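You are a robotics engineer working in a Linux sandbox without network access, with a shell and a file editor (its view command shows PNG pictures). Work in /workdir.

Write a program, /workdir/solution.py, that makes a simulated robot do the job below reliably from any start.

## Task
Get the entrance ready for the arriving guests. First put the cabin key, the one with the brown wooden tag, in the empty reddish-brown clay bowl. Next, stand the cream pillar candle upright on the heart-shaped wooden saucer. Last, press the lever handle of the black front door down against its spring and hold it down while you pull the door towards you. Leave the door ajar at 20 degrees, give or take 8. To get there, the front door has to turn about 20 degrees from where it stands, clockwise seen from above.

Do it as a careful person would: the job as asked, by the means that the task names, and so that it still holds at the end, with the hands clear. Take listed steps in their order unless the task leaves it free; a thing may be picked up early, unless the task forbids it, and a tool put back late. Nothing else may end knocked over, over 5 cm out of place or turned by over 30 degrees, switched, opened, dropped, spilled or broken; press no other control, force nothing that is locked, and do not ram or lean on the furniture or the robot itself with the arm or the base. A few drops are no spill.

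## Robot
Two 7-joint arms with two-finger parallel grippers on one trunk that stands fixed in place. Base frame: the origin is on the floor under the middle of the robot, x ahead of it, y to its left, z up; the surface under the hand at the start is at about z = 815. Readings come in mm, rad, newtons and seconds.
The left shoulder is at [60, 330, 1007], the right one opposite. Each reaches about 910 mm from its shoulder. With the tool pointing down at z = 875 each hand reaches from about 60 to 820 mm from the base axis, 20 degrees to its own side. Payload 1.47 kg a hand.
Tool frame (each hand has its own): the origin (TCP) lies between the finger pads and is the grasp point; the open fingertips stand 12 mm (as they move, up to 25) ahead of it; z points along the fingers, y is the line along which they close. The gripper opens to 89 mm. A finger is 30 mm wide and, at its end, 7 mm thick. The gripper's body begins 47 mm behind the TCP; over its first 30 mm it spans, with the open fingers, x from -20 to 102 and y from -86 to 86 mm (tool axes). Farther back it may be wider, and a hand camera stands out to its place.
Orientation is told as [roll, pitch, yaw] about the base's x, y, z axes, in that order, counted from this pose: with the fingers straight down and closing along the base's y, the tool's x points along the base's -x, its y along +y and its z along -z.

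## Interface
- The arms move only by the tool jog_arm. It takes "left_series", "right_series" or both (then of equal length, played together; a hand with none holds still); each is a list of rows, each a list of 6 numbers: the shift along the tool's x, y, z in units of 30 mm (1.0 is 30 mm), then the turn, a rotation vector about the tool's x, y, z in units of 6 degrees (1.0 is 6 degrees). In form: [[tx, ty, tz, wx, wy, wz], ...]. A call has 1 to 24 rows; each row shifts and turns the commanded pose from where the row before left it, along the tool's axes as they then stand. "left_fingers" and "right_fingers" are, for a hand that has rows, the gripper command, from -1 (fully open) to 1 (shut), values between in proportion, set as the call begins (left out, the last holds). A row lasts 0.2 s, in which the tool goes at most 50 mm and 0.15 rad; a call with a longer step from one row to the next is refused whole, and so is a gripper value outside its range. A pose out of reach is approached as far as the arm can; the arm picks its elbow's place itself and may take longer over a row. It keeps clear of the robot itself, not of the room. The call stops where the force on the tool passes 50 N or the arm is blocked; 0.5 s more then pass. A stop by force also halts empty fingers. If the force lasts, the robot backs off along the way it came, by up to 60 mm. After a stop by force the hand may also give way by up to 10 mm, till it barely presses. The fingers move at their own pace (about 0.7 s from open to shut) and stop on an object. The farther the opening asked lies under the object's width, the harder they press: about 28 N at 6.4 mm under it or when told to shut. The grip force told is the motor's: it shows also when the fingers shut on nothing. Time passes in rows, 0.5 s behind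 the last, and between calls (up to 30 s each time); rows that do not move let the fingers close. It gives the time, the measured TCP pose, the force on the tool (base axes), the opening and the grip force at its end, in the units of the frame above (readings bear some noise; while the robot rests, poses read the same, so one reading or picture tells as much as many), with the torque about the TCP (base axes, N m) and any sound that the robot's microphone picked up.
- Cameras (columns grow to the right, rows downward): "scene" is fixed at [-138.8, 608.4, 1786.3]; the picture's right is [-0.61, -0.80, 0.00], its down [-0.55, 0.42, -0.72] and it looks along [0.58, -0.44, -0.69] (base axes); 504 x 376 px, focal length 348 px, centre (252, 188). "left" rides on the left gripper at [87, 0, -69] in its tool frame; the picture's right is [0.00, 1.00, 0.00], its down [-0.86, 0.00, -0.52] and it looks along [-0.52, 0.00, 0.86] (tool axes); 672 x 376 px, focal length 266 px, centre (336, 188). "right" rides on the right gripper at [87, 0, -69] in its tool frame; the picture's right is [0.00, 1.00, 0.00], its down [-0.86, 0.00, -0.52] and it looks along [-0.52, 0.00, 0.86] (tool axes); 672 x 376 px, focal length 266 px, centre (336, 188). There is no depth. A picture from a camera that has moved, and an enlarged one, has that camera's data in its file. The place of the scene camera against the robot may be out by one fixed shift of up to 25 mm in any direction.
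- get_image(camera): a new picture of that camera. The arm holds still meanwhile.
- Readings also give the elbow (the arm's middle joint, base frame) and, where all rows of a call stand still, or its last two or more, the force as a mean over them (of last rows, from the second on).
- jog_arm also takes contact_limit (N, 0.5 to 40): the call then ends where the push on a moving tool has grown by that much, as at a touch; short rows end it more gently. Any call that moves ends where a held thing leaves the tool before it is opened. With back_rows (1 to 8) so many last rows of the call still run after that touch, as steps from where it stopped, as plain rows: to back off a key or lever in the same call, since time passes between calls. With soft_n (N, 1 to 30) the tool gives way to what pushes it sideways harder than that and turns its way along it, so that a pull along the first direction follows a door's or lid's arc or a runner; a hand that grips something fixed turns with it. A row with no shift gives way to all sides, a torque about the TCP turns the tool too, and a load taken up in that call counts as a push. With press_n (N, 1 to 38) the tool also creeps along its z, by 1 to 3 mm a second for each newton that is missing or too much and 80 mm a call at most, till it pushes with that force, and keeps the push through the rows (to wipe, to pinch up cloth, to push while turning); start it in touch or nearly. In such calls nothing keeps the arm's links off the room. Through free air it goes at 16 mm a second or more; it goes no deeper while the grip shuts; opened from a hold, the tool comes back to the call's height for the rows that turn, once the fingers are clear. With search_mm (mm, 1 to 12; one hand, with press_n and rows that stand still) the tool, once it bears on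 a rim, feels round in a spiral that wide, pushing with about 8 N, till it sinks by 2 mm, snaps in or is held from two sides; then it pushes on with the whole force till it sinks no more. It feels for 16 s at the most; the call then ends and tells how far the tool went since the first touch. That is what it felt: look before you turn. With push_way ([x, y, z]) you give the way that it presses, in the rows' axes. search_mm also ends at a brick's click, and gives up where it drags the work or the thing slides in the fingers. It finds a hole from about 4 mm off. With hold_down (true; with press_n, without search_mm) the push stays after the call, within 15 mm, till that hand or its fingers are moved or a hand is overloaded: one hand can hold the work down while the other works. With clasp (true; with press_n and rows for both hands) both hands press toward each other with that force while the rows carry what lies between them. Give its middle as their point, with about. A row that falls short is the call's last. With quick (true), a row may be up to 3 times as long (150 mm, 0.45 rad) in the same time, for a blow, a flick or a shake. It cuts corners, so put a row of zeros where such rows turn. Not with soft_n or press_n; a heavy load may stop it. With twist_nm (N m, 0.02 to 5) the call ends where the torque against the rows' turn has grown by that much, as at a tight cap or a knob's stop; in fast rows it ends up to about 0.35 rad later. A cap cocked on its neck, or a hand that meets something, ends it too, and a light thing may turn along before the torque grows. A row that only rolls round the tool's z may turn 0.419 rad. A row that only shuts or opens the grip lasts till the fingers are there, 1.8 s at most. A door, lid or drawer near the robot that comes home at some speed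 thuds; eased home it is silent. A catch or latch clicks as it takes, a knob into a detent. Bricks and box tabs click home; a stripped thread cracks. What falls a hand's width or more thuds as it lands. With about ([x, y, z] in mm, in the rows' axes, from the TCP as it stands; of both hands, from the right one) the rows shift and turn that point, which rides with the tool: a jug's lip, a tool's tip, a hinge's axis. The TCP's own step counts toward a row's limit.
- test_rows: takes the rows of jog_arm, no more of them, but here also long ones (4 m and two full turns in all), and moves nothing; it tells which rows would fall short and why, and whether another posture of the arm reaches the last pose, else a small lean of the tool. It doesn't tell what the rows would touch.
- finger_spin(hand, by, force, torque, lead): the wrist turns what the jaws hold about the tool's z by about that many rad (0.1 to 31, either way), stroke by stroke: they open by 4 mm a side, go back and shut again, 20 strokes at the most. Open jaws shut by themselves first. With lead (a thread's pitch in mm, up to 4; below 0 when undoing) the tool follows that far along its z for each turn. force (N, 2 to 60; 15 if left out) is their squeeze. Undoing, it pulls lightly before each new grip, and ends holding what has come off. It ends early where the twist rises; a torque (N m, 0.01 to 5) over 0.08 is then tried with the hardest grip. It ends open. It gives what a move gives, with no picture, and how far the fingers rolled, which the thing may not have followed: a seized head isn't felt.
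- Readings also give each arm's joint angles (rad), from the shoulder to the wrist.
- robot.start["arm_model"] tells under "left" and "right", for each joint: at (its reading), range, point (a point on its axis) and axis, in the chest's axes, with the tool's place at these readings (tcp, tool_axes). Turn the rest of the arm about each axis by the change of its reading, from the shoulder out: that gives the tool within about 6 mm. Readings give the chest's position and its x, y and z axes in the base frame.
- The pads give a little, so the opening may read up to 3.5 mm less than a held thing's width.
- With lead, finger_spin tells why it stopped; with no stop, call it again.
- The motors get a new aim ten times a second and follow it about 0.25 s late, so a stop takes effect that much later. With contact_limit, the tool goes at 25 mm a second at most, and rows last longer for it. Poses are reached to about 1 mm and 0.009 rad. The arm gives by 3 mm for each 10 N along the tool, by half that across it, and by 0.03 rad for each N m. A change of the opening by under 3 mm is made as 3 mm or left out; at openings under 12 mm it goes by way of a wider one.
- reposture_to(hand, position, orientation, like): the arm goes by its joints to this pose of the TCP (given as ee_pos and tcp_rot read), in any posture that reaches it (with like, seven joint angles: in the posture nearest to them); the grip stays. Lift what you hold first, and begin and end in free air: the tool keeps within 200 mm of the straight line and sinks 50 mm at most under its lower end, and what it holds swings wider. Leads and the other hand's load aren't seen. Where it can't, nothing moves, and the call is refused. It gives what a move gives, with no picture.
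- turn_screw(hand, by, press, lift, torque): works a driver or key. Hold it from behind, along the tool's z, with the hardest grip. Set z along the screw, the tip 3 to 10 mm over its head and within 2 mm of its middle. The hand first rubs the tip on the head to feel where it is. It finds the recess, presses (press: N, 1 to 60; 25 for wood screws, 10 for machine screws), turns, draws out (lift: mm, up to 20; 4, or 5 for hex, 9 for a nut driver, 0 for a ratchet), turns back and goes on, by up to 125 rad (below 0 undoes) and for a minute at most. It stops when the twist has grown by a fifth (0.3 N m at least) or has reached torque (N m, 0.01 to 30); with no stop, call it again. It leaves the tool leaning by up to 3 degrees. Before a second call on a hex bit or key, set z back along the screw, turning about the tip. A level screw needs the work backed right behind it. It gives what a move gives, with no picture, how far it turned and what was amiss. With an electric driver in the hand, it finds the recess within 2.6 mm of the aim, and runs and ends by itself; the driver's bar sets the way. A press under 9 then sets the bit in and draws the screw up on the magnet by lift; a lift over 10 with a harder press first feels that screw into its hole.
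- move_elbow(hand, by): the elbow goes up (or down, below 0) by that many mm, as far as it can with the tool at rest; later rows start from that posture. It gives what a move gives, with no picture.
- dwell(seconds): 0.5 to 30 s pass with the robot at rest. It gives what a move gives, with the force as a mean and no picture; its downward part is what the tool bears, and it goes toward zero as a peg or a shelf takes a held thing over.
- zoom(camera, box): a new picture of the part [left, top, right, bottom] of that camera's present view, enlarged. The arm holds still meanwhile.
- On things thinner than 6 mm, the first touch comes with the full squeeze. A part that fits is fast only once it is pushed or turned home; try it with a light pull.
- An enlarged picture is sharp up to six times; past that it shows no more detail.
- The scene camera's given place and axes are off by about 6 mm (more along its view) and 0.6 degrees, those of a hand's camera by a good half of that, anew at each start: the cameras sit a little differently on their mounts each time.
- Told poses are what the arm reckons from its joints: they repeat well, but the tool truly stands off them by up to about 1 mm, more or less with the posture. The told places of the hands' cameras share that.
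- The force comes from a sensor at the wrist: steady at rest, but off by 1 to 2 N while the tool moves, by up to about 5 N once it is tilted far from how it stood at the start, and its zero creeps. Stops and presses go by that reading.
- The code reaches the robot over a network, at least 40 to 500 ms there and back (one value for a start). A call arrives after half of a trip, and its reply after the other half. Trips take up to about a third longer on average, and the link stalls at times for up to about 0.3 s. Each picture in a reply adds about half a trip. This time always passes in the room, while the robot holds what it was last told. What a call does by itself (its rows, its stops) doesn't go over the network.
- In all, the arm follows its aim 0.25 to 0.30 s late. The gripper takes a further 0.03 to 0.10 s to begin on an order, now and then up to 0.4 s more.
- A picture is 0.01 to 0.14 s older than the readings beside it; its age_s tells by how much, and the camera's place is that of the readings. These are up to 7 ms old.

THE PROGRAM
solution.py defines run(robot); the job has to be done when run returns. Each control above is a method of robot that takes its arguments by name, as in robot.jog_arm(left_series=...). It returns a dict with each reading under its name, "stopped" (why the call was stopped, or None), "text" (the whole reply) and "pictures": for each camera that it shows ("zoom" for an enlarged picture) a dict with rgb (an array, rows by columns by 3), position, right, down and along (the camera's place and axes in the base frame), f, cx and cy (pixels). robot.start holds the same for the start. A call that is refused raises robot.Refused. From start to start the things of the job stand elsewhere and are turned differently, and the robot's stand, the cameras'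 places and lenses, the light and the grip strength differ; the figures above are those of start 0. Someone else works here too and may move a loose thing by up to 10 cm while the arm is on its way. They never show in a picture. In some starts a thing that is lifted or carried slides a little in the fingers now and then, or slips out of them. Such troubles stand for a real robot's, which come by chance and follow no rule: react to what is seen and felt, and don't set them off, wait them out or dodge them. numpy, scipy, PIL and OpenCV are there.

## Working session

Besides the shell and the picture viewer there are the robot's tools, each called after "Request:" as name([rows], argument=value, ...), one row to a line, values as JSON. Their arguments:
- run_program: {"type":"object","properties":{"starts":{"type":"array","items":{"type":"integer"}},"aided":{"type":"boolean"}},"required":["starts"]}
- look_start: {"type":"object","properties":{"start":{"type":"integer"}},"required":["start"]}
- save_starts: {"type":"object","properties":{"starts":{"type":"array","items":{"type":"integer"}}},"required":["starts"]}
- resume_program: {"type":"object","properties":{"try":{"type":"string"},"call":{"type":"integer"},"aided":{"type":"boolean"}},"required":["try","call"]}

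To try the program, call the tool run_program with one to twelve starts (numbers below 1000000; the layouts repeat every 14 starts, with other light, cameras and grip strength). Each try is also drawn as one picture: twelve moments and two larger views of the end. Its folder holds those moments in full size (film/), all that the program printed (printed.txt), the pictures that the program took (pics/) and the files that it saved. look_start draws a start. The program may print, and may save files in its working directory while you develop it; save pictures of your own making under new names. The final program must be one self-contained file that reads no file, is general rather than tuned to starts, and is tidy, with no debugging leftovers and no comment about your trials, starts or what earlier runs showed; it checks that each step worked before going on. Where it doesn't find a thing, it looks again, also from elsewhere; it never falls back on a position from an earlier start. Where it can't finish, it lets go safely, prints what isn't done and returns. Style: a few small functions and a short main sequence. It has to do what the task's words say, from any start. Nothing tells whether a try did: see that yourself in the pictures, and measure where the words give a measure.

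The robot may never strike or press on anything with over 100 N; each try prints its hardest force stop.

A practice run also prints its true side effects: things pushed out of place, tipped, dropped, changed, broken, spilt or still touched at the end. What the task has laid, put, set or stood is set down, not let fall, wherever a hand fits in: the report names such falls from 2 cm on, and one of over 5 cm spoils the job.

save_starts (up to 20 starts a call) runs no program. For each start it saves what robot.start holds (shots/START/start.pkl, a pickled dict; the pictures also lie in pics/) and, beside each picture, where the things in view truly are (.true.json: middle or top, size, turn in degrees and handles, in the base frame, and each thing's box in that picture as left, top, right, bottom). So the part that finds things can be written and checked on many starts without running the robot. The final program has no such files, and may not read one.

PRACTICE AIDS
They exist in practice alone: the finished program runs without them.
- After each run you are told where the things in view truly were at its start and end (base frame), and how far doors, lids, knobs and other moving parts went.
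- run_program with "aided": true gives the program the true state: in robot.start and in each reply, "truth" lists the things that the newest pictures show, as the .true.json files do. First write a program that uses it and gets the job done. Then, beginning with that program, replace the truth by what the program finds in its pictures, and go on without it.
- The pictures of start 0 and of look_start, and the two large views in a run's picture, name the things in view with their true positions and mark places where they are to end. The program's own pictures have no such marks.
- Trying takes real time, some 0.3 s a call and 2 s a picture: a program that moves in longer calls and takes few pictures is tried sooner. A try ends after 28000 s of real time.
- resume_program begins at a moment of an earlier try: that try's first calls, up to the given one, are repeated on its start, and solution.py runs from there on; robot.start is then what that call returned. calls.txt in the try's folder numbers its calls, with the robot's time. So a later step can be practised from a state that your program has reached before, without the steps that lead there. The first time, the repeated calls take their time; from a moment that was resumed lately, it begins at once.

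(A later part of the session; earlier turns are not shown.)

Request:
run_program(starts=[212,213,214,215,216,217,218,219,220,221,222,223], aided=false)

```text
start 212: the program ran to its end; ended at 153 s after 67 calls; force stops 0; side effects: none; picture: runs/024_start212/film.png
truly, at the start (base frame, mm): cabin key middle [380.0, -221.0, 822.0], turned 90.0 degrees; clay bowl top [430.0, -371.0, 819.0], turned 90.0 degrees; pillar candle middle [466.0, -233.0, 865.0], turned -111.0 degrees; heart saucer middle [387.0, -41.0, 821.0], turned -57.0 degrees; front door middle [722.0, 750.0, 999.0], turned to 0.0 degrees (shut 0.0, open 100.0); red wine bottle middle [620.0, -70.0, 1450.0], turned -94.0 degrees; red wine bottle middle [620.0, -160.0, 1450.0], turned -102.0 degrees; clay bowl middle [430.0, -371.0, 843.0], turned 90.0 degrees; wax firelighter middle [546.0, -316.0, 829.0], turned -89.0 degrees; red wine bottle middle [620.0, 20.0, 1450.0], turned -94.0 degrees; front door lever middle [722.0, 461.0, 1021.0], turned to -0.0 degrees (shut 0.0, open 40.0); red wine bottle middle [620.0, -250.0, 1450.0], turned -96.0 degrees; wax firelighter middle [580.0, -316.0, 829.0], turned -91.0 degrees; wax firelighter middle [545.0, -361.0, 829.0], turned -91.0 degrees; wax firelighter middle [616.0, -315.0, 829.0], turned -92.0 degrees; wax firelighter middle [581.0, -360.0, 829.0], turned -89.0 degrees
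truly, at the end (base frame, mm): cabin key middle [431.0, -356.0, 853.0], turned 90.0 degrees; clay bowl top [431.0, -373.0, 819.0], turned 90.0 degrees; pillar candle middle [388.0, -43.0, 877.0], turned -111.0 degrees; heart saucer middle [387.0, -40.0, 821.0], turned -57.0 degrees; front door middle [587.0, 765.0, 999.0], turned to 20.0 degrees (shut 0.0, open 100.0); front door lever middle [488.0, 494.0, 1021.0], turned to -0.0 degrees (shut 0.0, open 40.0); clay bowl middle [431.0, -373.0, 843.0], turned 90.0 degrees; red wine bottle middle [620.0, -160.0, 1450.0], turned -102.0 degrees; red wine bottle middle [620.0, -250.0, 1450.0], turned -96.0 degrees; red wine bottle middle [620.0, -70.0, 1450.0], turned -94.0 degrees; wax firelighter middle [546.0, -316.0, 829.0], turned -89.0 degrees; wax firelighter middle [580.0, -316.0, 829.0], turned -91.0 degrees; wax firelighter middle [545.0, -361.0, 829.0], turned -91.0 degrees; white wine bottle middle [620.0, -360.0, 1450.0], turned -85.0 degrees; red wine bottle middle [620.0, 20.0, 1450.0], turned -94.0 degrees; wax firelighter middle [581.0, -360.0, 829.0], turned -89.0 degrees
truly, parts that move: front door turns from 0 (shut) to 100 (open) degrees: 0 at the start, 0 to 20 on the way, 20 at the end; front door lever turns from 0 (shut) to 40 (open) degrees: -0 at the start, -0 to 40 on the way, -0 at the end
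The key is in the bowl, the candle on the saucer and the door ajar.

start 213: the program ran to its end; ended at 119 s after 53 calls; force stops 0; side effects: none; picture: runs/024_start213/film.png
truly, at the start (base frame, mm): cabin key middle [380.0, -156.0, 822.0], turned 90.0 degrees; clay bowl top [430.0, -306.0, 819.0], turned 90.0 degrees; pillar candle middle [497.0, -142.0, 865.0], turned 94.0 degrees; heart saucer middle [489.0, -23.0, 821.0], turned 64.0 degrees; front door middle [722.0, 700.0, 999.0], turned to 0.0 degrees (shut 0.0, open 100.0); clay bowl middle [430.0, -306.0, 843.0], turned 90.0 degrees; wax firelighter middle [546.0, -251.0, 829.0], turned -89.0 degrees; front door lever middle [722.0, 411.0, 1021.0], turned to -0.0 degrees (shut 0.0, open 40.0); wax firelighter middle [580.0, -251.0, 829.0], turned -91.0 degrees; wax firelighter middle [545.0, -296.0, 829.0], turned -91.0 degrees; wax firelighter middle [616.0, -250.0, 829.0], turned -92.0 degrees; wax firelighter middle [581.0, -295.0, 829.0], turned -89.0 degrees; firelighter tin middle [580.0, -296.0, 830.0], turned -90.0 degrees; wax firelighter middle [546.0, -340.0, 829.0], turned -89.0 degrees; wax firelighter middle [616.0, -294.0, 829.0], turned -94.0 degrees; wax firelighter middle [581.0, -340.0, 829.0], turned -89.0 degrees
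truly, at the end (base frame, mm): cabin key middle [432.0, -288.0, 854.0], turned 90.0 degrees; clay bowl top [430.0, -307.0, 819.0], turned 90.0 degrees; pillar candle middle [488.0, -21.0, 877.0], turned 94.0 degrees; heart saucer middle [489.0, -23.0, 821.0], turned 64.0 degrees; front door middle [586.0, 716.0, 999.0], turned to 20.1 degrees (shut 0.0, open 100.0); front door lever middle [487.0, 444.0, 1021.0], turned to -0.0 degrees (shut 0.0, open 40.0); clay bowl middle [430.0, -307.0, 843.0], turned 90.0 degrees; wax firelighter middle [546.0, -251.0, 829.0], turned -89.0 degrees; wax firelighter middle [545.0, -296.0, 829.0], turned -91.0 degrees; wax firelighter middle [580.0, -251.0, 829.0], turned -91.0 degrees; wax firelighter middle [546.0, -340.0, 829.0], turned -89.0 degrees; wax firelighter middle [581.0, -295.0, 829.0], turned -89.0 degrees; firelighter tin middle [580.0, -296.0, 830.0], turned -90.0 degrees; wax firelighter middle [616.0, -250.0, 829.0], turned -92.0 degrees; wax firelighter middle [581.0, -340.0, 829.0], turned -89.0 degrees; wax firelighter middle [616.0, -294.0, 829.0], turned -94.0 degrees
truly, parts that move: front door turns from 0 (shut) to 100 (open) degrees: 0 at the start, 0 to 20.1 on the way, 20.1 at the end; front door lever turns from 0 (shut) to 40 (open) degrees: -0 at the start, -0 to 38.4 on the way, -0 at the end
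The key is in the bowl, the candle on the saucer and the door ajar.

start 214: the program ran to its end; ended at 125 s after 52 calls; force stops 0; side effects: none; picture: runs/024_start214/film.png
truly, at the start (base frame, mm): cabin key middle [341.0, -200.0, 822.0], turned 90.0 degrees; clay bowl top [391.0, -350.0, 819.0], turned 90.0 degrees; pillar candle middle [438.0, -145.0, 865.0], turned 108.0 degrees; heart saucer middle [443.0, -35.0, 821.0], turned 173.0 degrees; front door middle [722.0, 700.0, 999.0], turned to 0.0 degrees (shut 0.0, open 100.0); red wine bottle middle [620.0, -120.0, 1450.0], turned -94.0 degrees; red wine bottle middle [620.0, -30.0, 1450.0], turned -94.0 degrees; red wine bottle middle [620.0, -210.0, 1450.0], turned -102.0 degrees; red wine bottle middle [620.0, -300.0, 1450.0], turned -96.0 degrees; white wine bottle middle [620.0, -410.0, 1450.0], turned -85.0 degrees; clay bowl middle [391.0, -350.0, 843.0], turned 90.0 degrees; wax firelighter middle [507.0, -295.0, 829.0], turned -89.0 degrees
truly, at the end (base frame, mm): cabin key middle [392.0, -333.0, 854.0], turned 90.0 degrees; clay bowl top [391.0, -351.0, 819.0], turned 91.0 degrees; pillar candle middle [441.0, -35.0, 877.0], turned 109.0 degrees; heart saucer middle [443.0, -35.0, 821.0], turned 173.0 degrees; front door middle [585.0, 716.0, 999.0], turned to 20.2 degrees (shut 0.0, open 100.0); front door lever middle [486.0, 445.0, 1021.0], turned to -0.0 degrees (shut 0.0, open 40.0); clay bowl middle [391.0, -351.0, 843.0], turned 91.0 degrees; wax firelighter middle [507.0, -295.0, 829.0], turned -89.0 degrees; red wine bottle middle [620.0, -210.0, 1450.0], turned -102.0 degrees; red wine bottle middle [620.0, -120.0, 1450.0], turned -94.0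 degrees; wax firelighter middle [541.0, -295.0, 829.0], turned -91.0 degrees; wax firelighter middle [506.0, -340.0, 829.0], turned -91.0 degrees; red wine bottle middle [620.0, -300.0, 1450.0], turned -96.0 degrees; wax firelighter middle [542.0, -339.0, 829.0], turned -89.0 degrees; wax firelighter middle [577.0, -294.0, 829.0], turned -92.0 degrees; red wine bottle middle [620.0, -30.0, 1450.0], turned -94.0 degrees
truly, parts that move: front door turns from 0 (shut) to 100 (open) degrees: 0 at the start, 0 to 20.2 on the way, 20.2 at the end; front door lever turns from 0 (shut) to 40 (open) degrees: -0 at the start, -0 to 38.8 on the way, -0 at the end
The key is in the bowl, the candle on the saucer and the door ajar.

start 215: the program ran to its end; ended at 193 s after 87 calls; force stops 0; side effects: none; picture: runs/024_start215/film.png
truly, at the start (base frame, mm): cabin key middle [380.0, -239.0, 822.0], turned 90.0 degrees; clay bowl top [430.0, -389.0, 819.0], turned 90.0 degrees; pillar candle middle [454.0, -220.0, 865.0], turned 35.0 degrees; heart saucer middle [473.0, -36.0, 821.0], turned 25.0 degrees; front door middle [722.0, 700.0, 999.0], turned to 0.0 degrees (shut 0.0, open 100.0); red wine bottle middle [620.0, -120.0, 1450.0], turned -94.0 degrees; red wine bottle middle [620.0, -30.0, 1450.0], turned -94.0 degrees
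truly, at the end (base frame, mm): cabin key middle [428.0, -374.0, 854.0], turned 89.0 degrees; clay bowl top [428.0, -392.0, 819.0], turned 90.0 degrees; pillar candle middle [472.0, -35.0, 877.0], turned 34.0 degrees; heart saucer middle [473.0, -35.0, 821.0], turned 25.0 degrees; front door middle [585.0, 716.0, 999.0], turned to 20.2 degrees (shut 0.0, open 100.0); front door lever middle [485.0, 445.0, 1021.0], turned to -0.0 degrees (shut 0.0, open 40.0); clay bowl middle [428.0, -392.0, 843.0], turned 90.0 degrees; wax firelighter middle [546.0, -334.0, 829.0], turned -89.0 degrees; red wine bottle middle [620.0, -30.0, 1450.0], turned -94.0 degrees; wax firelighter middle [580.0, -334.0, 829.0], turned -91.0 degrees; wax firelighter middle [545.0, -379.0, 829.0], turned -91.0 degrees; wax firelighter middle [581.0, -378.0, 829.0], turned -89.0 degrees; wax firelighter middle [616.0, -333.0, 829.0], turned -92.0 degrees; firelighter tin middle [580.0, -379.0, 830.0], turned -90.0 degrees; wax firelighter middle [546.0, -423.0, 829.0], turned -89.0 degrees; wax firelighter middle [616.0, -377.0, 829.0], turned -94.0 degrees
truly, parts that move: front door turns from 0 (shut) to 100 (open) degrees: 0 at the start, 0 to 20.3 on the way, 20.2 at the end; front door lever turns from 0 (shut) to 40 (open) degrees: -0 at the start, -0 to 38.8 on the way, -0 at the end
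Attempt given up: the candle slipped out
The key is in the bowl, the candle on the saucer and the door ajar.

start 216: the program ran to its end; ended at 181 s after 68 calls; force stops 0; side effects: none; picture: runs/024_start216/film.png
truly, at the start (base frame, mm): cabin key middle [394.0, -136.0, 822.0], turned 3.0 degrees; clay bowl top [430.0, -379.0, 819.0], turned 90.0 degrees; pillar candle middle [345.0, -239.0, 865.0], turned 174.0 degrees; heart saucer middle [448.0, -25.0, 821.0], turned -77.0 degrees; front door middle [722.0, 700.0, 999.0], turned to 0.0 degrees (shut 0.0, open 100.0); red wine bottle middle [620.0, -120.0, 1450.0], turned -94.0 degrees; red wine bottle middle [620.0, -30.0, 1450.0], turned -94.0 degrees; red wine bottle middle [620.0, -210.0, 1450.0], turned -102.0 degrees; red wine bottle middle [620.0, -300.0, 1450.0], turned -96.0 degrees; white wine bottle middle [620.0, -410.0, 1450.0], turned -85.0 degrees
truly, at the end (base frame, mm): cabin key middle [429.0, -362.0, 854.0], turned 91.0 degrees; clay bowl top [430.0, -381.0, 819.0], turned 90.0 degrees; pillar candle middle [446.0, -24.0, 877.0], turned 173.0 degrees; heart saucer middle [448.0, -25.0, 821.0], turned -77.0 degrees; front door middle [587.0, 715.0, 999.0], turned to 20.0 degrees (shut 0.0, open 100.0); front door lever middle [488.0, 444.0, 1021.0], turned to -0.0 degrees (shut 0.0, open 40.0); red wine bottle middle [620.0, -210.0, 1450.0], turned -102.0 degrees; clay bowl middle [430.0, -381.0, 843.0], turned 90.0 degrees; red wine bottle middle [620.0, -120.0, 1450.0], turned -94.0 degrees; red wine bottle middle [620.0, -300.0, 1450.0], turned -96.0 degrees; wax firelighter middle [546.0, -324.0, 829.0], turned -89.0 degrees; red wine bottle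 middle [620.0, -30.0, 1450.0], turned -94.0 degrees; wax firelighter middle [580.0, -324.0, 829.0], turned -91.0 degrees; wax firelighter middle [545.0, -369.0, 829.0], turned -91.0 degrees; wax firelighter middle [581.0, -368.0, 829.0], turned -89.0 degrees; wax firelighter middle [616.0, -323.0, 829.0], turned -92.0 degrees
truly, parts that move: front door turns from 0 (shut) to 100 (open) degrees: 0 at the start, 0 to 20 on the way, 20 at the end; front door lever turns from 0 (shut) to 40 (open) degrees: -0 at the start, -0 to 40 on the way, -0 at the end
The key is in the bowl, the candle on the saucer and the door ajar.

start 217: the program ran to its end; ended at 144 s after 53 calls; force stops 0; side effects: none; picture: runs/024_start217/film.png
truly, at the start (base frame, mm): cabin key middle [394.0, -245.0, 822.0], turned 63.0 degrees; clay bowl top [382.0, -438.0, 819.0], turned 161.0 degrees; pillar candle middle [494.0, -257.0, 865.0], turned 44.0 degrees; heart saucer middle [385.0, -27.0, 821.0], turned 50.0 degrees; front door middle [722.0, 700.0, 999.0], turned to 0.0 degrees (shut 0.0, open 100.0); red wine bottle middle [620.0, -120.0, 1450.0], turned -94.0 degrees; red wine bottle middle [620.0, -30.0, 1450.0], turned -94.0 degrees; red wine bottle middle [620.0, -210.0, 1450.0], turned -102.0 degrees; red wine bottle middle [620.0, -300.0, 1450.0], turned -96.0 degrees; wax firelighter middle [580.0, -295.0, 829.0], turned -89.0 degrees; front door lever middle [722.0, 411.0, 1021.0], turned to -0.0 degrees (shut 0.0, open 40.0)
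truly, at the end (base frame, mm): cabin key middle [380.0, -419.0, 854.0], turned 89.0 degrees; clay bowl top [382.0, -439.0, 819.0], turned 161.0 degrees; pillar candle middle [382.0, -30.0, 877.0], turned 43.0 degrees; heart saucer middle [385.0, -27.0, 821.0], turned 50.0 degrees; front door middle [584.0, 716.0, 999.0], turned to 20.3 degrees (shut 0.0, open 100.0); front door lever middle [484.0, 445.0, 1021.0], turned to -0.0 degrees (shut 0.0, open 40.0); red wine bottle middle [620.0, -210.0, 1450.0], turned -102.0 degrees; red wine bottle middle [620.0, -120.0, 1450.0], turned -94.0 degrees; red wine bottle middle [620.0, -300.0, 1450.0], turned -96.0 degrees; red wine bottle middle [620.0, -30.0, 1450.0], turned -94.0 degrees; wax firelighter middle [580.0, -295.0, 829.0], turned -89.0 degrees; clay bowl middle [382.0, -439.0, 843.0], turned 161.0 degrees; wax firelighter middle [579.0, -340.0, 829.0], turned -91.0 degrees; wax firelighter middle [614.0, -295.0, 829.0], turned -91.0 degrees; wax firelighter middle [615.0, -339.0, 829.0], turned -89.0 degrees; wax firelighter middle [580.0, -384.0, 829.0], turned -89.0 degrees
truly, parts that move: front door turns from 0 (shut) to 100 (open) degrees: 0 at the start, 0 to 20.3 on the way, 20.3 at the end; front door lever turns from 0 (shut) to 40 (open) degrees: -0 at the start, -0 to 38 on the way, -0 at the end
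The key is in the bowl, the candle on the saucer and the door ajar.

start 218: the program ran to its end; ended at 193 s after 81 calls; force stops 0; side effects: none; picture: runs/024_start218/film.png
truly, at the start (base frame, mm): cabin key middle [375.0, -256.0, 822.0], turned -159.0 degrees; clay bowl top [371.0, -415.0, 819.0], turned 95.0 degrees; pillar candle middle [495.0, -268.0, 865.0], turned 131.0 degrees; heart saucer middle [424.0, -88.0, 821.0], turned 17.0 degrees; front door middle [722.0, 650.0, 999.0], turned to 0.0 degrees (shut 0.0, open 100.0); red wine bottle middle [620.0, -169.0, 1450.0], turned -94.0 degrees; red wine bottle middle [620.0, -80.0, 1450.0], turned -94.0 degrees; red wine bottle middle [621.0, -260.0, 1450.0], turned -102.0 degrees; red wine bottle middle [620.0, -350.0, 1450.0], turned -96.0 degrees; clay bowl middle [371.0, -415.0, 843.0], turned 95.0 degrees; front door lever middle [722.0, 362.0, 1021.0], turned to -0.0 degrees (shut 0.0, open 40.0)
truly, at the end (base frame, mm): cabin key middle [374.0, -399.0, 854.0], turned 91.0 degrees; clay bowl top [372.0, -417.0, 819.0], turned 96.0 degrees; pillar candle middle [426.0, -86.0, 877.0], turned 132.0 degrees; heart saucer middle [424.0, -87.0, 821.0], turned 17.0 degrees; front door middle [587.0, 666.0, 999.0], turned to 19.9 degrees (shut 0.0, open 100.0); front door lever middle [488.0, 394.0, 1021.0], turned to -0.0 degrees (shut 0.0, open 40.0); red wine bottle middle [620.0, -169.0, 1450.0], turned -94.0 degrees; red wine bottle middle [621.0, -260.0, 1450.0], turned -102.0 degrees; red wine bottle middle [620.0, -80.0, 1450.0], turned -94.0 degrees; clay bowl middle [372.0, -417.0, 843.0], turned 96.0 degrees; red wine bottle middle [620.0, -350.0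, 1450.0], turned -96.0 degrees; wax firelighter middle [546.0, -384.0, 829.0], turned -89.0 degrees; wax firelighter middle [580.0, -384.0, 829.0], turned -91.0 degrees; wax firelighter middle [545.0, -428.0, 829.0], turned -91.0 degrees; wax firelighter middle [616.0, -383.0, 829.0], turned -92.0 degrees
truly, parts that move: front door turns from 0 (shut) to 100 (open) degrees: 0 at the start, 0 to 20 on the way, 19.9 at the end; front door lever turns from 0 (shut) to 40 (open) degrees: -0 at the start, -0 to 39.2 on the way, -0 at the end
The key is in the bowl, the candle on the saucer and the door ajar.

start 219: the program ran to its end; ended at 165 s after 76 calls; force stops 0; side effects: none; picture: runs/024_start219/film.png
truly, at the start (base frame, mm): cabin key middle [430.0, -318.0, 822.0], turned 90.0 degrees; clay bowl top [480.0, -468.0, 819.0], turned 90.0 degrees; pillar candle middle [528.0, -322.0, 865.0], turned -153.0 degrees; heart saucer middle [533.0, -139.0, 821.0], turned 14.0 degrees; front door middle [772.0, 650.0, 999.0], turned to 0.0 degrees (shut 0.0, open 100.0); red wine bottle middle [670.0, -80.0, 1450.0], turned -94.0 degrees; red wine bottle middle [670.0, -170.0, 1450.0], turned -94.0 degrees; red wine bottle middle [670.0, -260.0, 1450.0], turned -102.0 degrees
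truly, at the end (base frame, mm): cabin key middle [481.0, -450.0, 854.0], turned 90.0 degrees; clay bowl top [480.0, -468.0, 819.0], turned 90.0 degrees; pillar candle middle [537.0, -133.0, 877.0], turned -155.0 degrees; heart saucer middle [536.0, -137.0, 821.0], turned 13.0 degrees; front door middle [636.0, 666.0, 999.0], turned to 20.1 degrees (shut 0.0, open 100.0); front door lever middle [536.0, 395.0, 1021.0], turned to -0.0 degrees (shut 0.0, open 40.0); clay bowl middle [480.0, -468.0, 843.0], turned 90.0 degrees
truly, parts that move: front door turns from 0 (shut) to 100 (open) degrees: 0 at the start, 0 to 20.1 on the way, 20.1 at the end; front door lever turns from 0 (shut) to 40 (open) degrees: -0 at the start, -0 to 40 on the way, -0 at the end
The key is in the bowl, the candle on the saucer and the door ajar.

start 220: the program ran to its end; ended at 150 s after 62 calls; force stops 0; side effects: none; picture: runs/024_start220/film.png
truly, at the start (base frame, mm): cabin key middle [407.0, -264.0, 822.0], turned -170.0 degrees; clay bowl top [386.0, -381.0, 819.0], turned 170.0 degrees; pillar candle middle [369.0, -119.0, 865.0], turned 133.0 degrees; heart saucer middle [492.0, -122.0, 821.0], turned -93.0 degrees; front door middle [722.0, 650.0, 999.0], turned to 0.0 degrees (shut 0.0, open 100.0); red wine bottle middle [620.0, -169.0, 1450.0], turned -94.0 degrees; red wine bottle middle [620.0, -80.0, 1450.0], turned -94.0 degrees; red wine bottle middle [621.0, -260.0, 1450.0], turned -102.0 degrees; red wine bottle middle [620.0, -350.0, 1450.0], turned -96.0 degrees; clay bowl middle [386.0, -381.0, 843.0], turned 170.0 degrees; front door lever middle [722.0, 362.0, 1021.0], turned to -0.0 degrees (shut 0.0, open 40.0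)
truly, at the end (base frame, mm): cabin key middle [387.0, -361.0, 854.0], turned 92.0 degrees; clay bowl top [387.0, -380.0, 819.0], turned 171.0 degrees; pillar candle middle [496.0, -121.0, 877.0], turned 132.0 degrees; heart saucer middle [492.0, -121.0, 821.0], turned -93.0 degrees; front door middle [587.0, 665.0, 999.0], turned to 19.8 degrees (shut 0.0, open 100.0); front door lever middle [490.0, 394.0, 1021.0], turned to -0.0 degrees (shut 0.0, open 40.0); clay bowl middle [387.0, -380.0, 843.0], turned 171.0 degrees; red wine bottle middle [620.0, -169.0, 1450.0], turned -94.0 degrees; red wine bottle middle [621.0, -260.0, 1450.0], turned -102.0 degrees; red wine bottle middle [620.0, -80.0, 1450.0], turned -94.0 degrees; red wine bottle middle [620.0, -350.0, 1450.0], turned -96.0 degrees; wax firelighter middle [546.0, -371.0, 829.0], turned -89.0 degrees; wax firelighter middle [580.0, -371.0, 829.0], turned -91.0 degrees; wax firelighter middle [545.0, -415.0, 829.0], turned -91.0 degrees; wax firelighter middle [616.0, -370.0, 829.0], turned -92.0 degrees; wax firelighter middle [581.0, -414.0, 829.0], turned -89.0 degrees
truly, parts that move: front door turns from 0 (shut) to 100 (open) degrees: 0 at the start, 0 to 19.9 on the way, 19.8 at the end; front door lever turns from 0 (shut) to 40 (open) degrees: -0 at the start, -0 to 39.5 on the way, -0 at the end
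The key is in the bowl, the candle on the saucer and the door ajar.

start 221: the program ran to its end; ended at 135 s after 58 calls; force stops 0; side effects: none; picture: runs/024_start221/film.png
truly, at the start (base frame, mm): cabin key middle [444.0, -126.0, 822.0], turned 167.0 degrees; clay bowl top [452.0, -381.0, 819.0], turned -88.0 degrees; pillar candle middle [495.0, -239.0, 865.0], turned 111.0 degrees; heart saucer middle [500.0, -3.0, 821.0], turned 11.0 degrees; front door middle [772.0, 750.0, 999.0], turned to 0.0 degrees (shut 0.0, open 100.0); red wine bottle middle [670.0, -69.0, 1450.0], turned -94.0 degrees; red wine bottle middle [671.0, -159.0, 1450.0], turned -102.0 degrees; red wine bottle middle [670.0, 20.0, 1450.0], turned -94.0 degrees; red wine bottle middle [670.0, -250.0, 1450.0], turned -96.0 degrees
truly, at the end (base frame, mm): cabin key middle [453.0, -364.0, 854.0], turned 89.0 degrees; clay bowl top [452.0, -383.0, 819.0], turned -87.0 degrees; pillar candle middle [500.0, -3.0, 877.0], turned 111.0 degrees; heart saucer middle [500.0, -2.0, 821.0], turned 11.0 degrees; front door middle [636.0, 766.0, 999.0], turned to 20.0 degrees (shut 0.0, open 100.0); front door lever middle [537.0, 495.0, 1021.0], turned to -0.0 degrees (shut 0.0, open 40.0); clay bowl middle [452.0, -383.0, 843.0], turned -87.0 degrees; wax firelighter middle [596.0, -316.0, 829.0], turned -89.0 degrees; wax firelighter middle [595.0, -360.0, 829.0], turned -91.0 degrees; wax firelighter middle [630.0, -316.0, 829.0], turned -91.0 degrees; wax firelighter middle [631.0, -359.0, 829.0], turned -89.0 degrees; wax firelighter middle [596.0, -405.0, 829.0], turned -89.0 degrees
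truly, parts that move: front door turns from 0 (shut) to 100 (open) degrees: 0 at the start, 0 to 20.1 on the way, 20 at the end; front door lever turns from 0 (shut) to 40 (open) degrees: -0 at the start, -0 to 40 on the way, -0 at the end
The key is in the bowl, the candle on the saucer and the door ajar.

start 222: the program ran to its end; ended at 183 s after 74 calls; force stops 0; side effects: none; picture: runs/024_start222/film.png
truly, at the start (base frame, mm): cabin key middle [365.0, -118.0, 822.0], turned -117.0 degrees; clay bowl top [430.0, -395.0, 819.0], turned 90.0 degrees; pillar candle middle [403.0, -251.0, 865.0], turned -89.0 degrees; heart saucer middle [468.0, -46.0, 821.0], turned -91.0 degrees; front door middle [722.0, 700.0, 999.0], turned to 0.0 degrees (shut 0.0, open 100.0); red wine bottle middle [620.0, -120.0, 1450.0], turned -94.0 degrees; red wine bottle middle [620.0, -30.0, 1450.0], turned -94.0 degrees; red wine bottle middle [620.0, -210.0, 1450.0], turned -102.0 degrees; red wine bottle middle [620.0, -300.0, 1450.0], turned -96.0 degrees; front door lever middle [722.0, 411.0, 1021.0], turned to -0.0 degrees (shut 0.0, open 40.0); white wine bottle middle [620.0, -410.0, 1450.0], turned -85.0 degrees
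truly, at the end (base frame, mm): cabin key middle [431.0, -378.0, 854.0], turned 89.0 degrees; clay bowl top [430.0, -397.0, 819.0], turned 90.0 degrees; pillar candle middle [464.0, -42.0, 877.0], turned -89.0 degrees; heart saucer middle [468.0, -46.0, 821.0], turned -91.0 degrees; front door middle [586.0, 715.0, 999.0], turned to 20.0 degrees (shut 0.0, open 100.0); front door lever middle [488.0, 444.0, 1021.0], turned to -0.0 degrees (shut 0.0, open 40.0); red wine bottle middle [620.0, -210.0, 1450.0], turned -102.0 degrees; red wine bottle middle [620.0, -120.0, 1450.0], turned -94.0 degrees; clay bowl middle [430.0, -397.0, 843.0], turned 90.0 degrees; red wine bottle middle [620.0, -300.0, 1450.0], turned -96.0 degrees; wax firelighter middle [546.0, -340.0, 829.0], turned -89.0 degrees; red wine bottle middle [620.0, -30.0, 1450.0], turned -94.0 degrees; wax firelighter middle [580.0, -340.0, 829.0], turned -91.0 degrees; wax firelighter middle [545.0, -385.0, 829.0], turned -91.0 degrees; wax firelighter middle [616.0, -339.0, 829.0], turned -92.0 degrees; wax firelighter middle [581.0, -384.0, 829.0], turned -89.0 degrees
truly, parts that move: front door turns from 0 (shut) to 100 (open) degrees: 0 at the start, 0 to 20 on the way, 20 at the end; front door lever turns from 0 (shut) to 40 (open) degrees: -0 at the start, -0 to 40 on the way, -0 at the end
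The key is in the bowl, the candle on the saucer and the door ajar.

start 223: the program ran to its end; ended at 140 s after 61 calls; force stops 0; side effects: none; picture: runs/024_start223/film.png
truly, at the start (base frame, mm): cabin key middle [382.0, -217.0, 822.0], turned -148.0 degrees; clay bowl top [389.0, -400.0, 819.0], turned 90.0 degrees; pillar candle middle [505.0, -75.0, 865.0], turned 13.0 degrees; heart saucer middle [378.0, -88.0, 821.0], turned -148.0 degrees; front door middle [722.0, 650.0, 999.0], turned to 0.0 degrees (shut 0.0, open 100.0); red wine bottle middle [620.0, -80.0, 1450.0], turned -94.0 degrees; red wine bottle middle [620.0, -169.0, 1450.0], turned -94.0 degrees; red wine bottle middle [621.0, -260.0, 1450.0], turned -102.0 degrees; red wine bottle middle [620.0, -350.0, 1450.0], turned -96.0 degrees; front door lever middle [722.0, 362.0, 1021.0], turned to -0.0 degrees (shut 0.0, open 40.0)
truly, at the end (base frame, mm): cabin key middle [390.0, -383.0, 854.0], turned 88.0 degrees; clay bowl top [390.0, -402.0, 819.0], turned 90.0 degrees; pillar candle middle [375.0, -90.0, 877.0], turned 12.0 degrees; heart saucer middle [379.0, -87.0, 821.0], turned -148.0 degrees; front door middle [586.0, 666.0, 999.0], turned to 20.1 degrees (shut 0.0, open 100.0); front door lever middle [486.0, 395.0, 1021.0], turned to -0.0 degrees (shut 0.0, open 40.0); red wine bottle middle [620.0, -169.0, 1450.0], turned -94.0 degrees; clay bowl middle [390.0, -402.0, 843.0], turned 90.0 degrees; red wine bottle middle [621.0, -260.0, 1450.0], turned -102.0 degrees; wax firelighter middle [505.0, -345.0, 829.0], turned -89.0 degrees; red wine bottle middle [620.0, -80.0, 1450.0], turned -94.0 degrees; wax firelighter middle [504.0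, -390.0, 829.0], turned -91.0 degrees; red wine bottle middle [620.0, -350.0, 1450.0], turned -96.0 degrees; wax firelighter middle [540.0, -388.0, 829.0], turned -89.0 degrees; firelighter tin middle [539.0, -390.0, 830.0], turned -90.0 degrees; wax firelighter middle [506.0, -434.0, 829.0], turned -89.0 degrees
truly, parts that move: front door turns from 0 (shut) to 100 (open) degrees: 0 at the start, 0 to 20.1 on the way, 20.1 at the end; front door lever turns from 0 (shut) to 40 (open) degrees: -0 at the start, -0 to 34 on the way, -0 at the end
The key is in the bowl, the candle on the saucer and the door ajar.
```

View /workdir/runs/024_start215/film.png

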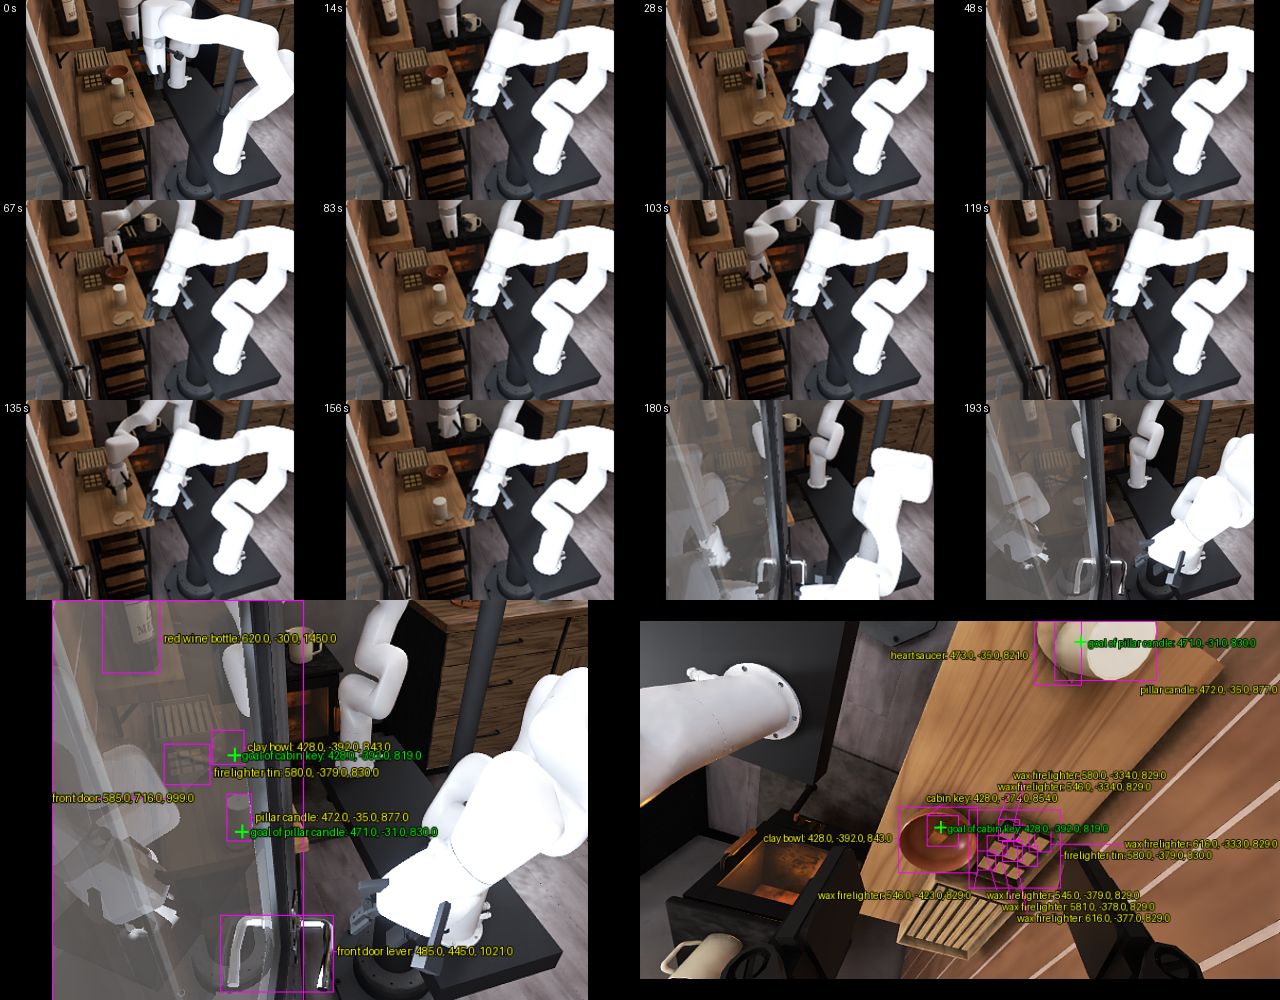

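View /workdir/runs/024_start223/film.png

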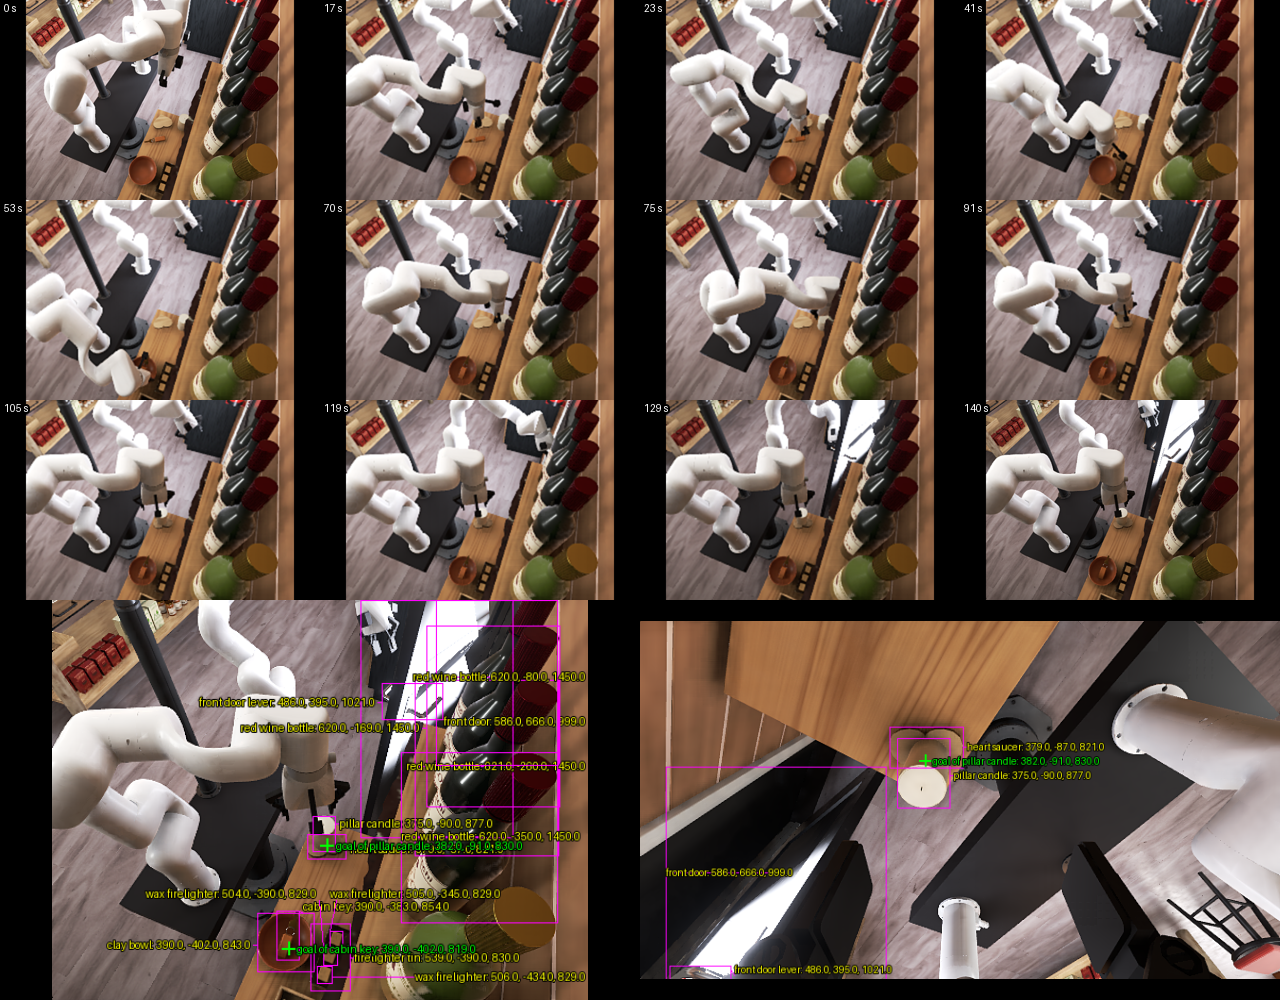

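```bash
cd /workdir; ls runs/024_start215 runs/024_start215/film runs/024_start215/pics | head -80; cut -c1-170 runs/024_start215/calls.txt; echo; tail -16 runs/024_start223/calls.txt | cut -c1-200; cat runs/024_start215/printed.txt
```

```text
runs/024_start215:
calls.txt
film
film.png
pics
printed.txt
solution.py

runs/024_start215/film:
00_0s.png
01_14s.png
02_28s.png
03_48s.png
04_67s.png
05_83s.png
06_103s.png
07_119s.png
08_135s.png
09_156s.png
10_180s.png
11_193s.png

runs/024_start215/pics:
000_left.json
000_left.png
000_right.json
000_right.png
000_scene.json
000_scene.png
004_right.json
004_right.png
007_right.json
007_right.png
009_right.json
009_right.png
013_right.json
013_right.png
023_right.json
023_right.png
026_right.json
026_right.png
028_right.json
028_right.png
032_right.json
032_right.png
037_right.json
037_right.png
039_right.json
039_right.png
043_right.json
043_right.png
046_right.json
046_right.png
049_right.json
049_right.png
052_right.json
052_right.png
056_right.json
056_right.png
063_right.json
063_right.png
066_right.json
066_right.png
068_right.json
068_right.png
071_right.json
071_right.png
074_right.json
074_right.png
077_right.json
077_right.png
082_right.json
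082_right.png
086_right.json
086_right.png
089_right.json
089_right.png
093_left.json
093_left.png
095_left.json
1 6.1 s reposture_to
2 8.2 s jog_arm
3 8.4 s get_image
4 13.9 s jog_arm
5 14.1 s get_image
6 16.9 s jog_arm
7 17.1 s get_image
8 18.8 s jog_arm
9 22.0 s jog_arm
10 22.2 s get_image
11 24.6 s jog_arm
12 26.4 s jog_arm
13 28.3 s jog_arm
14 31.2 s jog_arm
15 33.2 s jog_arm
16 34.9 s jog_arm
17 37.7 s jog_arm
18 37.9 s get_image
19 47.9 s jog_arm
20 48.1 s get_image
21 50.1 s jog_arm
22 50.3 s get_image
23 52.2 s jog_arm
24 57.9 s jog_arm
25 58.1 s get_image
26 60.3 s jog_arm
27 62.0 s jog_arm
28 66.7 s jog_arm
29 66.9 s get_image
30 68.6 s jog_arm
31 68.8 s get_image
32 70.4 s jog_arm
33 73.4 s jog_arm
34 73.6 s get_image
35 75.8 s jog_arm
36 77.7 s jog_arm
37 77.9 s get_image
38 82.6 s jog_arm
39 82.8 s get_image
40 91.3 s jog_arm
41 91.5 s get_image
42 93.2 s jog_arm
43 96.5 s jog_arm
44 96.7 s get_image
45 99.1 s jog_arm
46 100.8 s jog_arm
47 102.9 s jog_arm
48 104.1 s jog_arm
49 107.4 s jog_arm
50 107.6 s get_image
51 110.9 s jog_arm
52 111.1 s get_image
53 113.5 s jog_arm
54 113.7 s get_image
55 119.3 s jog_arm
56 119.5 s get_image
57 127.3 s jog_arm
58 127.5 s get_image
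59 129.2 s jog_arm
60 132.5 s jog_arm
61 132.7 s get_image
62 135.0 s jog_arm
63 136.8 s jog_arm
64 139.7 s jog_arm
65 139.9 s get_image
66 144.7 s jog_arm
67 147.1 s jog_arm
68 147.3 s get_image
69 149.8 s jog_arm
70 151.3 s jog_arm
71 151.5 s get_image
72 155.6 s jog_arm
73 157.1 s jog_arm
74 157.2 s get_image
75 159.5 s jog_arm
76 159.7 s get_image
77 163.5 s jog_arm
78 167.9 s jog_arm
79 170.0 s jog_arm
80 173.6 s jog_arm
81 174.9 s jog_arm
82 180.3 s jog_arm
83 183.9 s jog_arm
84 187.2 s jog_arm
85 189.8 s jog_arm
86 192.3 s jog_arm
87 192.5 s get_image

46 105.4 s jog_arm
47 106.7 s jog_arm
48 106.7 s get_image
49 108.7 s jog_arm
50 108.8 s get_image
51 112.5 s jog_arm
52 116.6 s jog_arm
53 118.8 s jog_arm
54 122.2 s jog_arm
55 123.7 s jog_arm
56 128.9 s jog_arm
57 132.4 s jog_arm
58 135.1 s jog_arm
59 137.5 s jog_arm
60 140.0 s jog_arm
61 140.0 s get_image
Attempt given up: the candle slipped out
The key is in the bowl, the candle on the saucer and the door ajar.
```

```bash
cd /workdir; python3 - <<'E'
from PIL import Image, ImageDraw
import glob
starts=[212,213,214,216,217,218,219,220,221,222]
W,H=640,200
m=Image.new("RGB",(W*2,H*5))
for i,s in enumerate(starts):
    im=Image.open(f"runs/024_start{s}/film.png").convert("RGB")
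    c=im.crop((0,600,1280,1000)).resize((W,H),Image.LANCZOS)
    ImageDraw.Draw(c).text((2,2),str(s),fill=(0,255,255))
    m.paste(c,((i%2)*W,(i//2)*H))
m.save("dev/ends_024.png")
E
cmp solution.py runs/024_start223/solution.py && echo same; cat runs/02[34]_start*/printed.txt | sort | uniq -c; grep -nE "open\(|pickle|truth|import (os|sys)" solution.py
```

```text
same
      1 Attempt given up: the candle is in the way of the key
      1 Attempt given up: the candle slipped out
     24 The key is in the bowl, the candle on the saucer and the door ajar.
```

View /workdir/dev/ends_024.png

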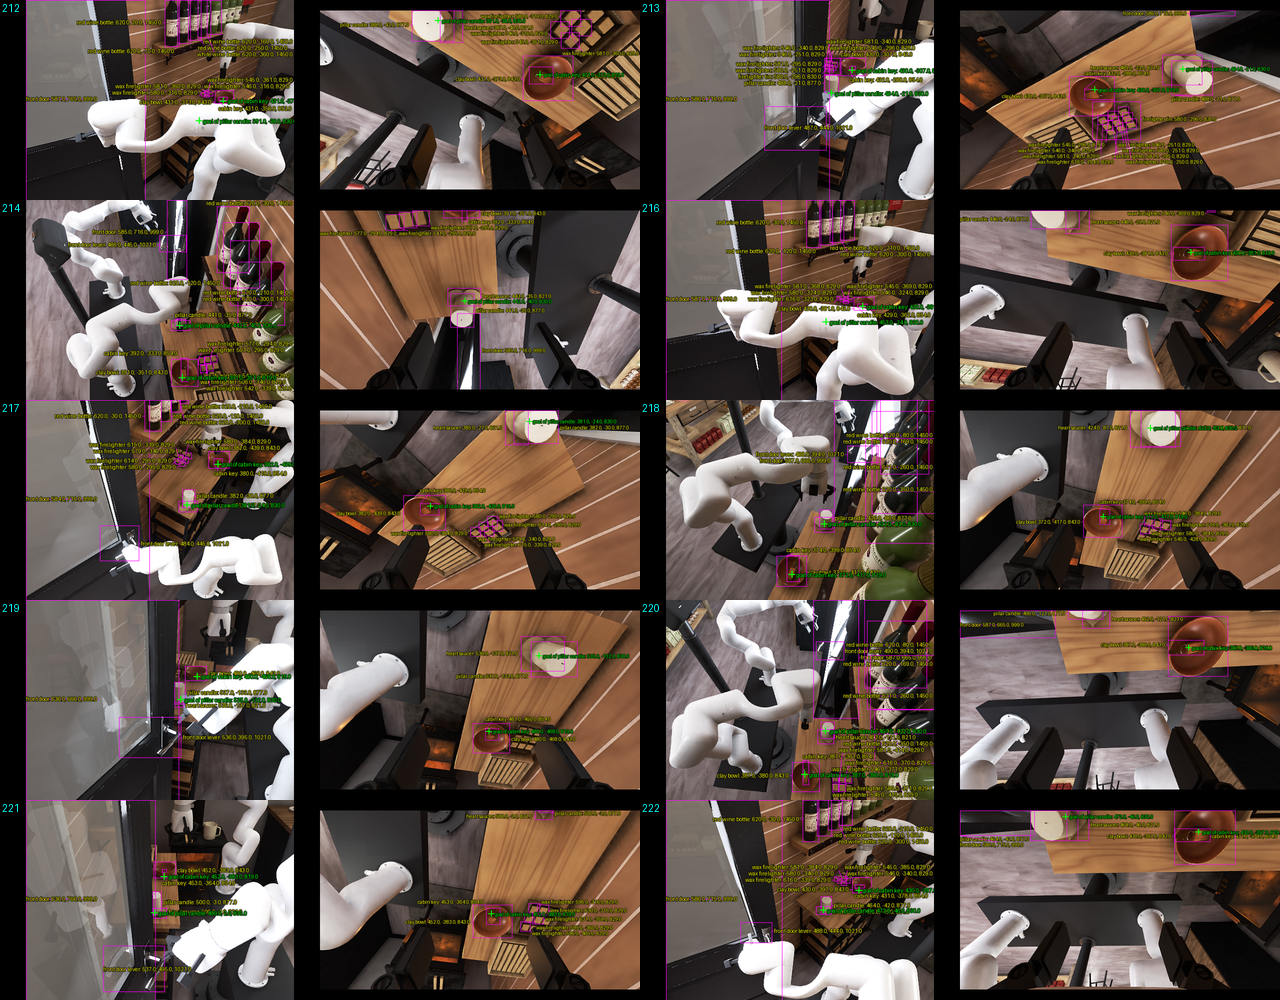

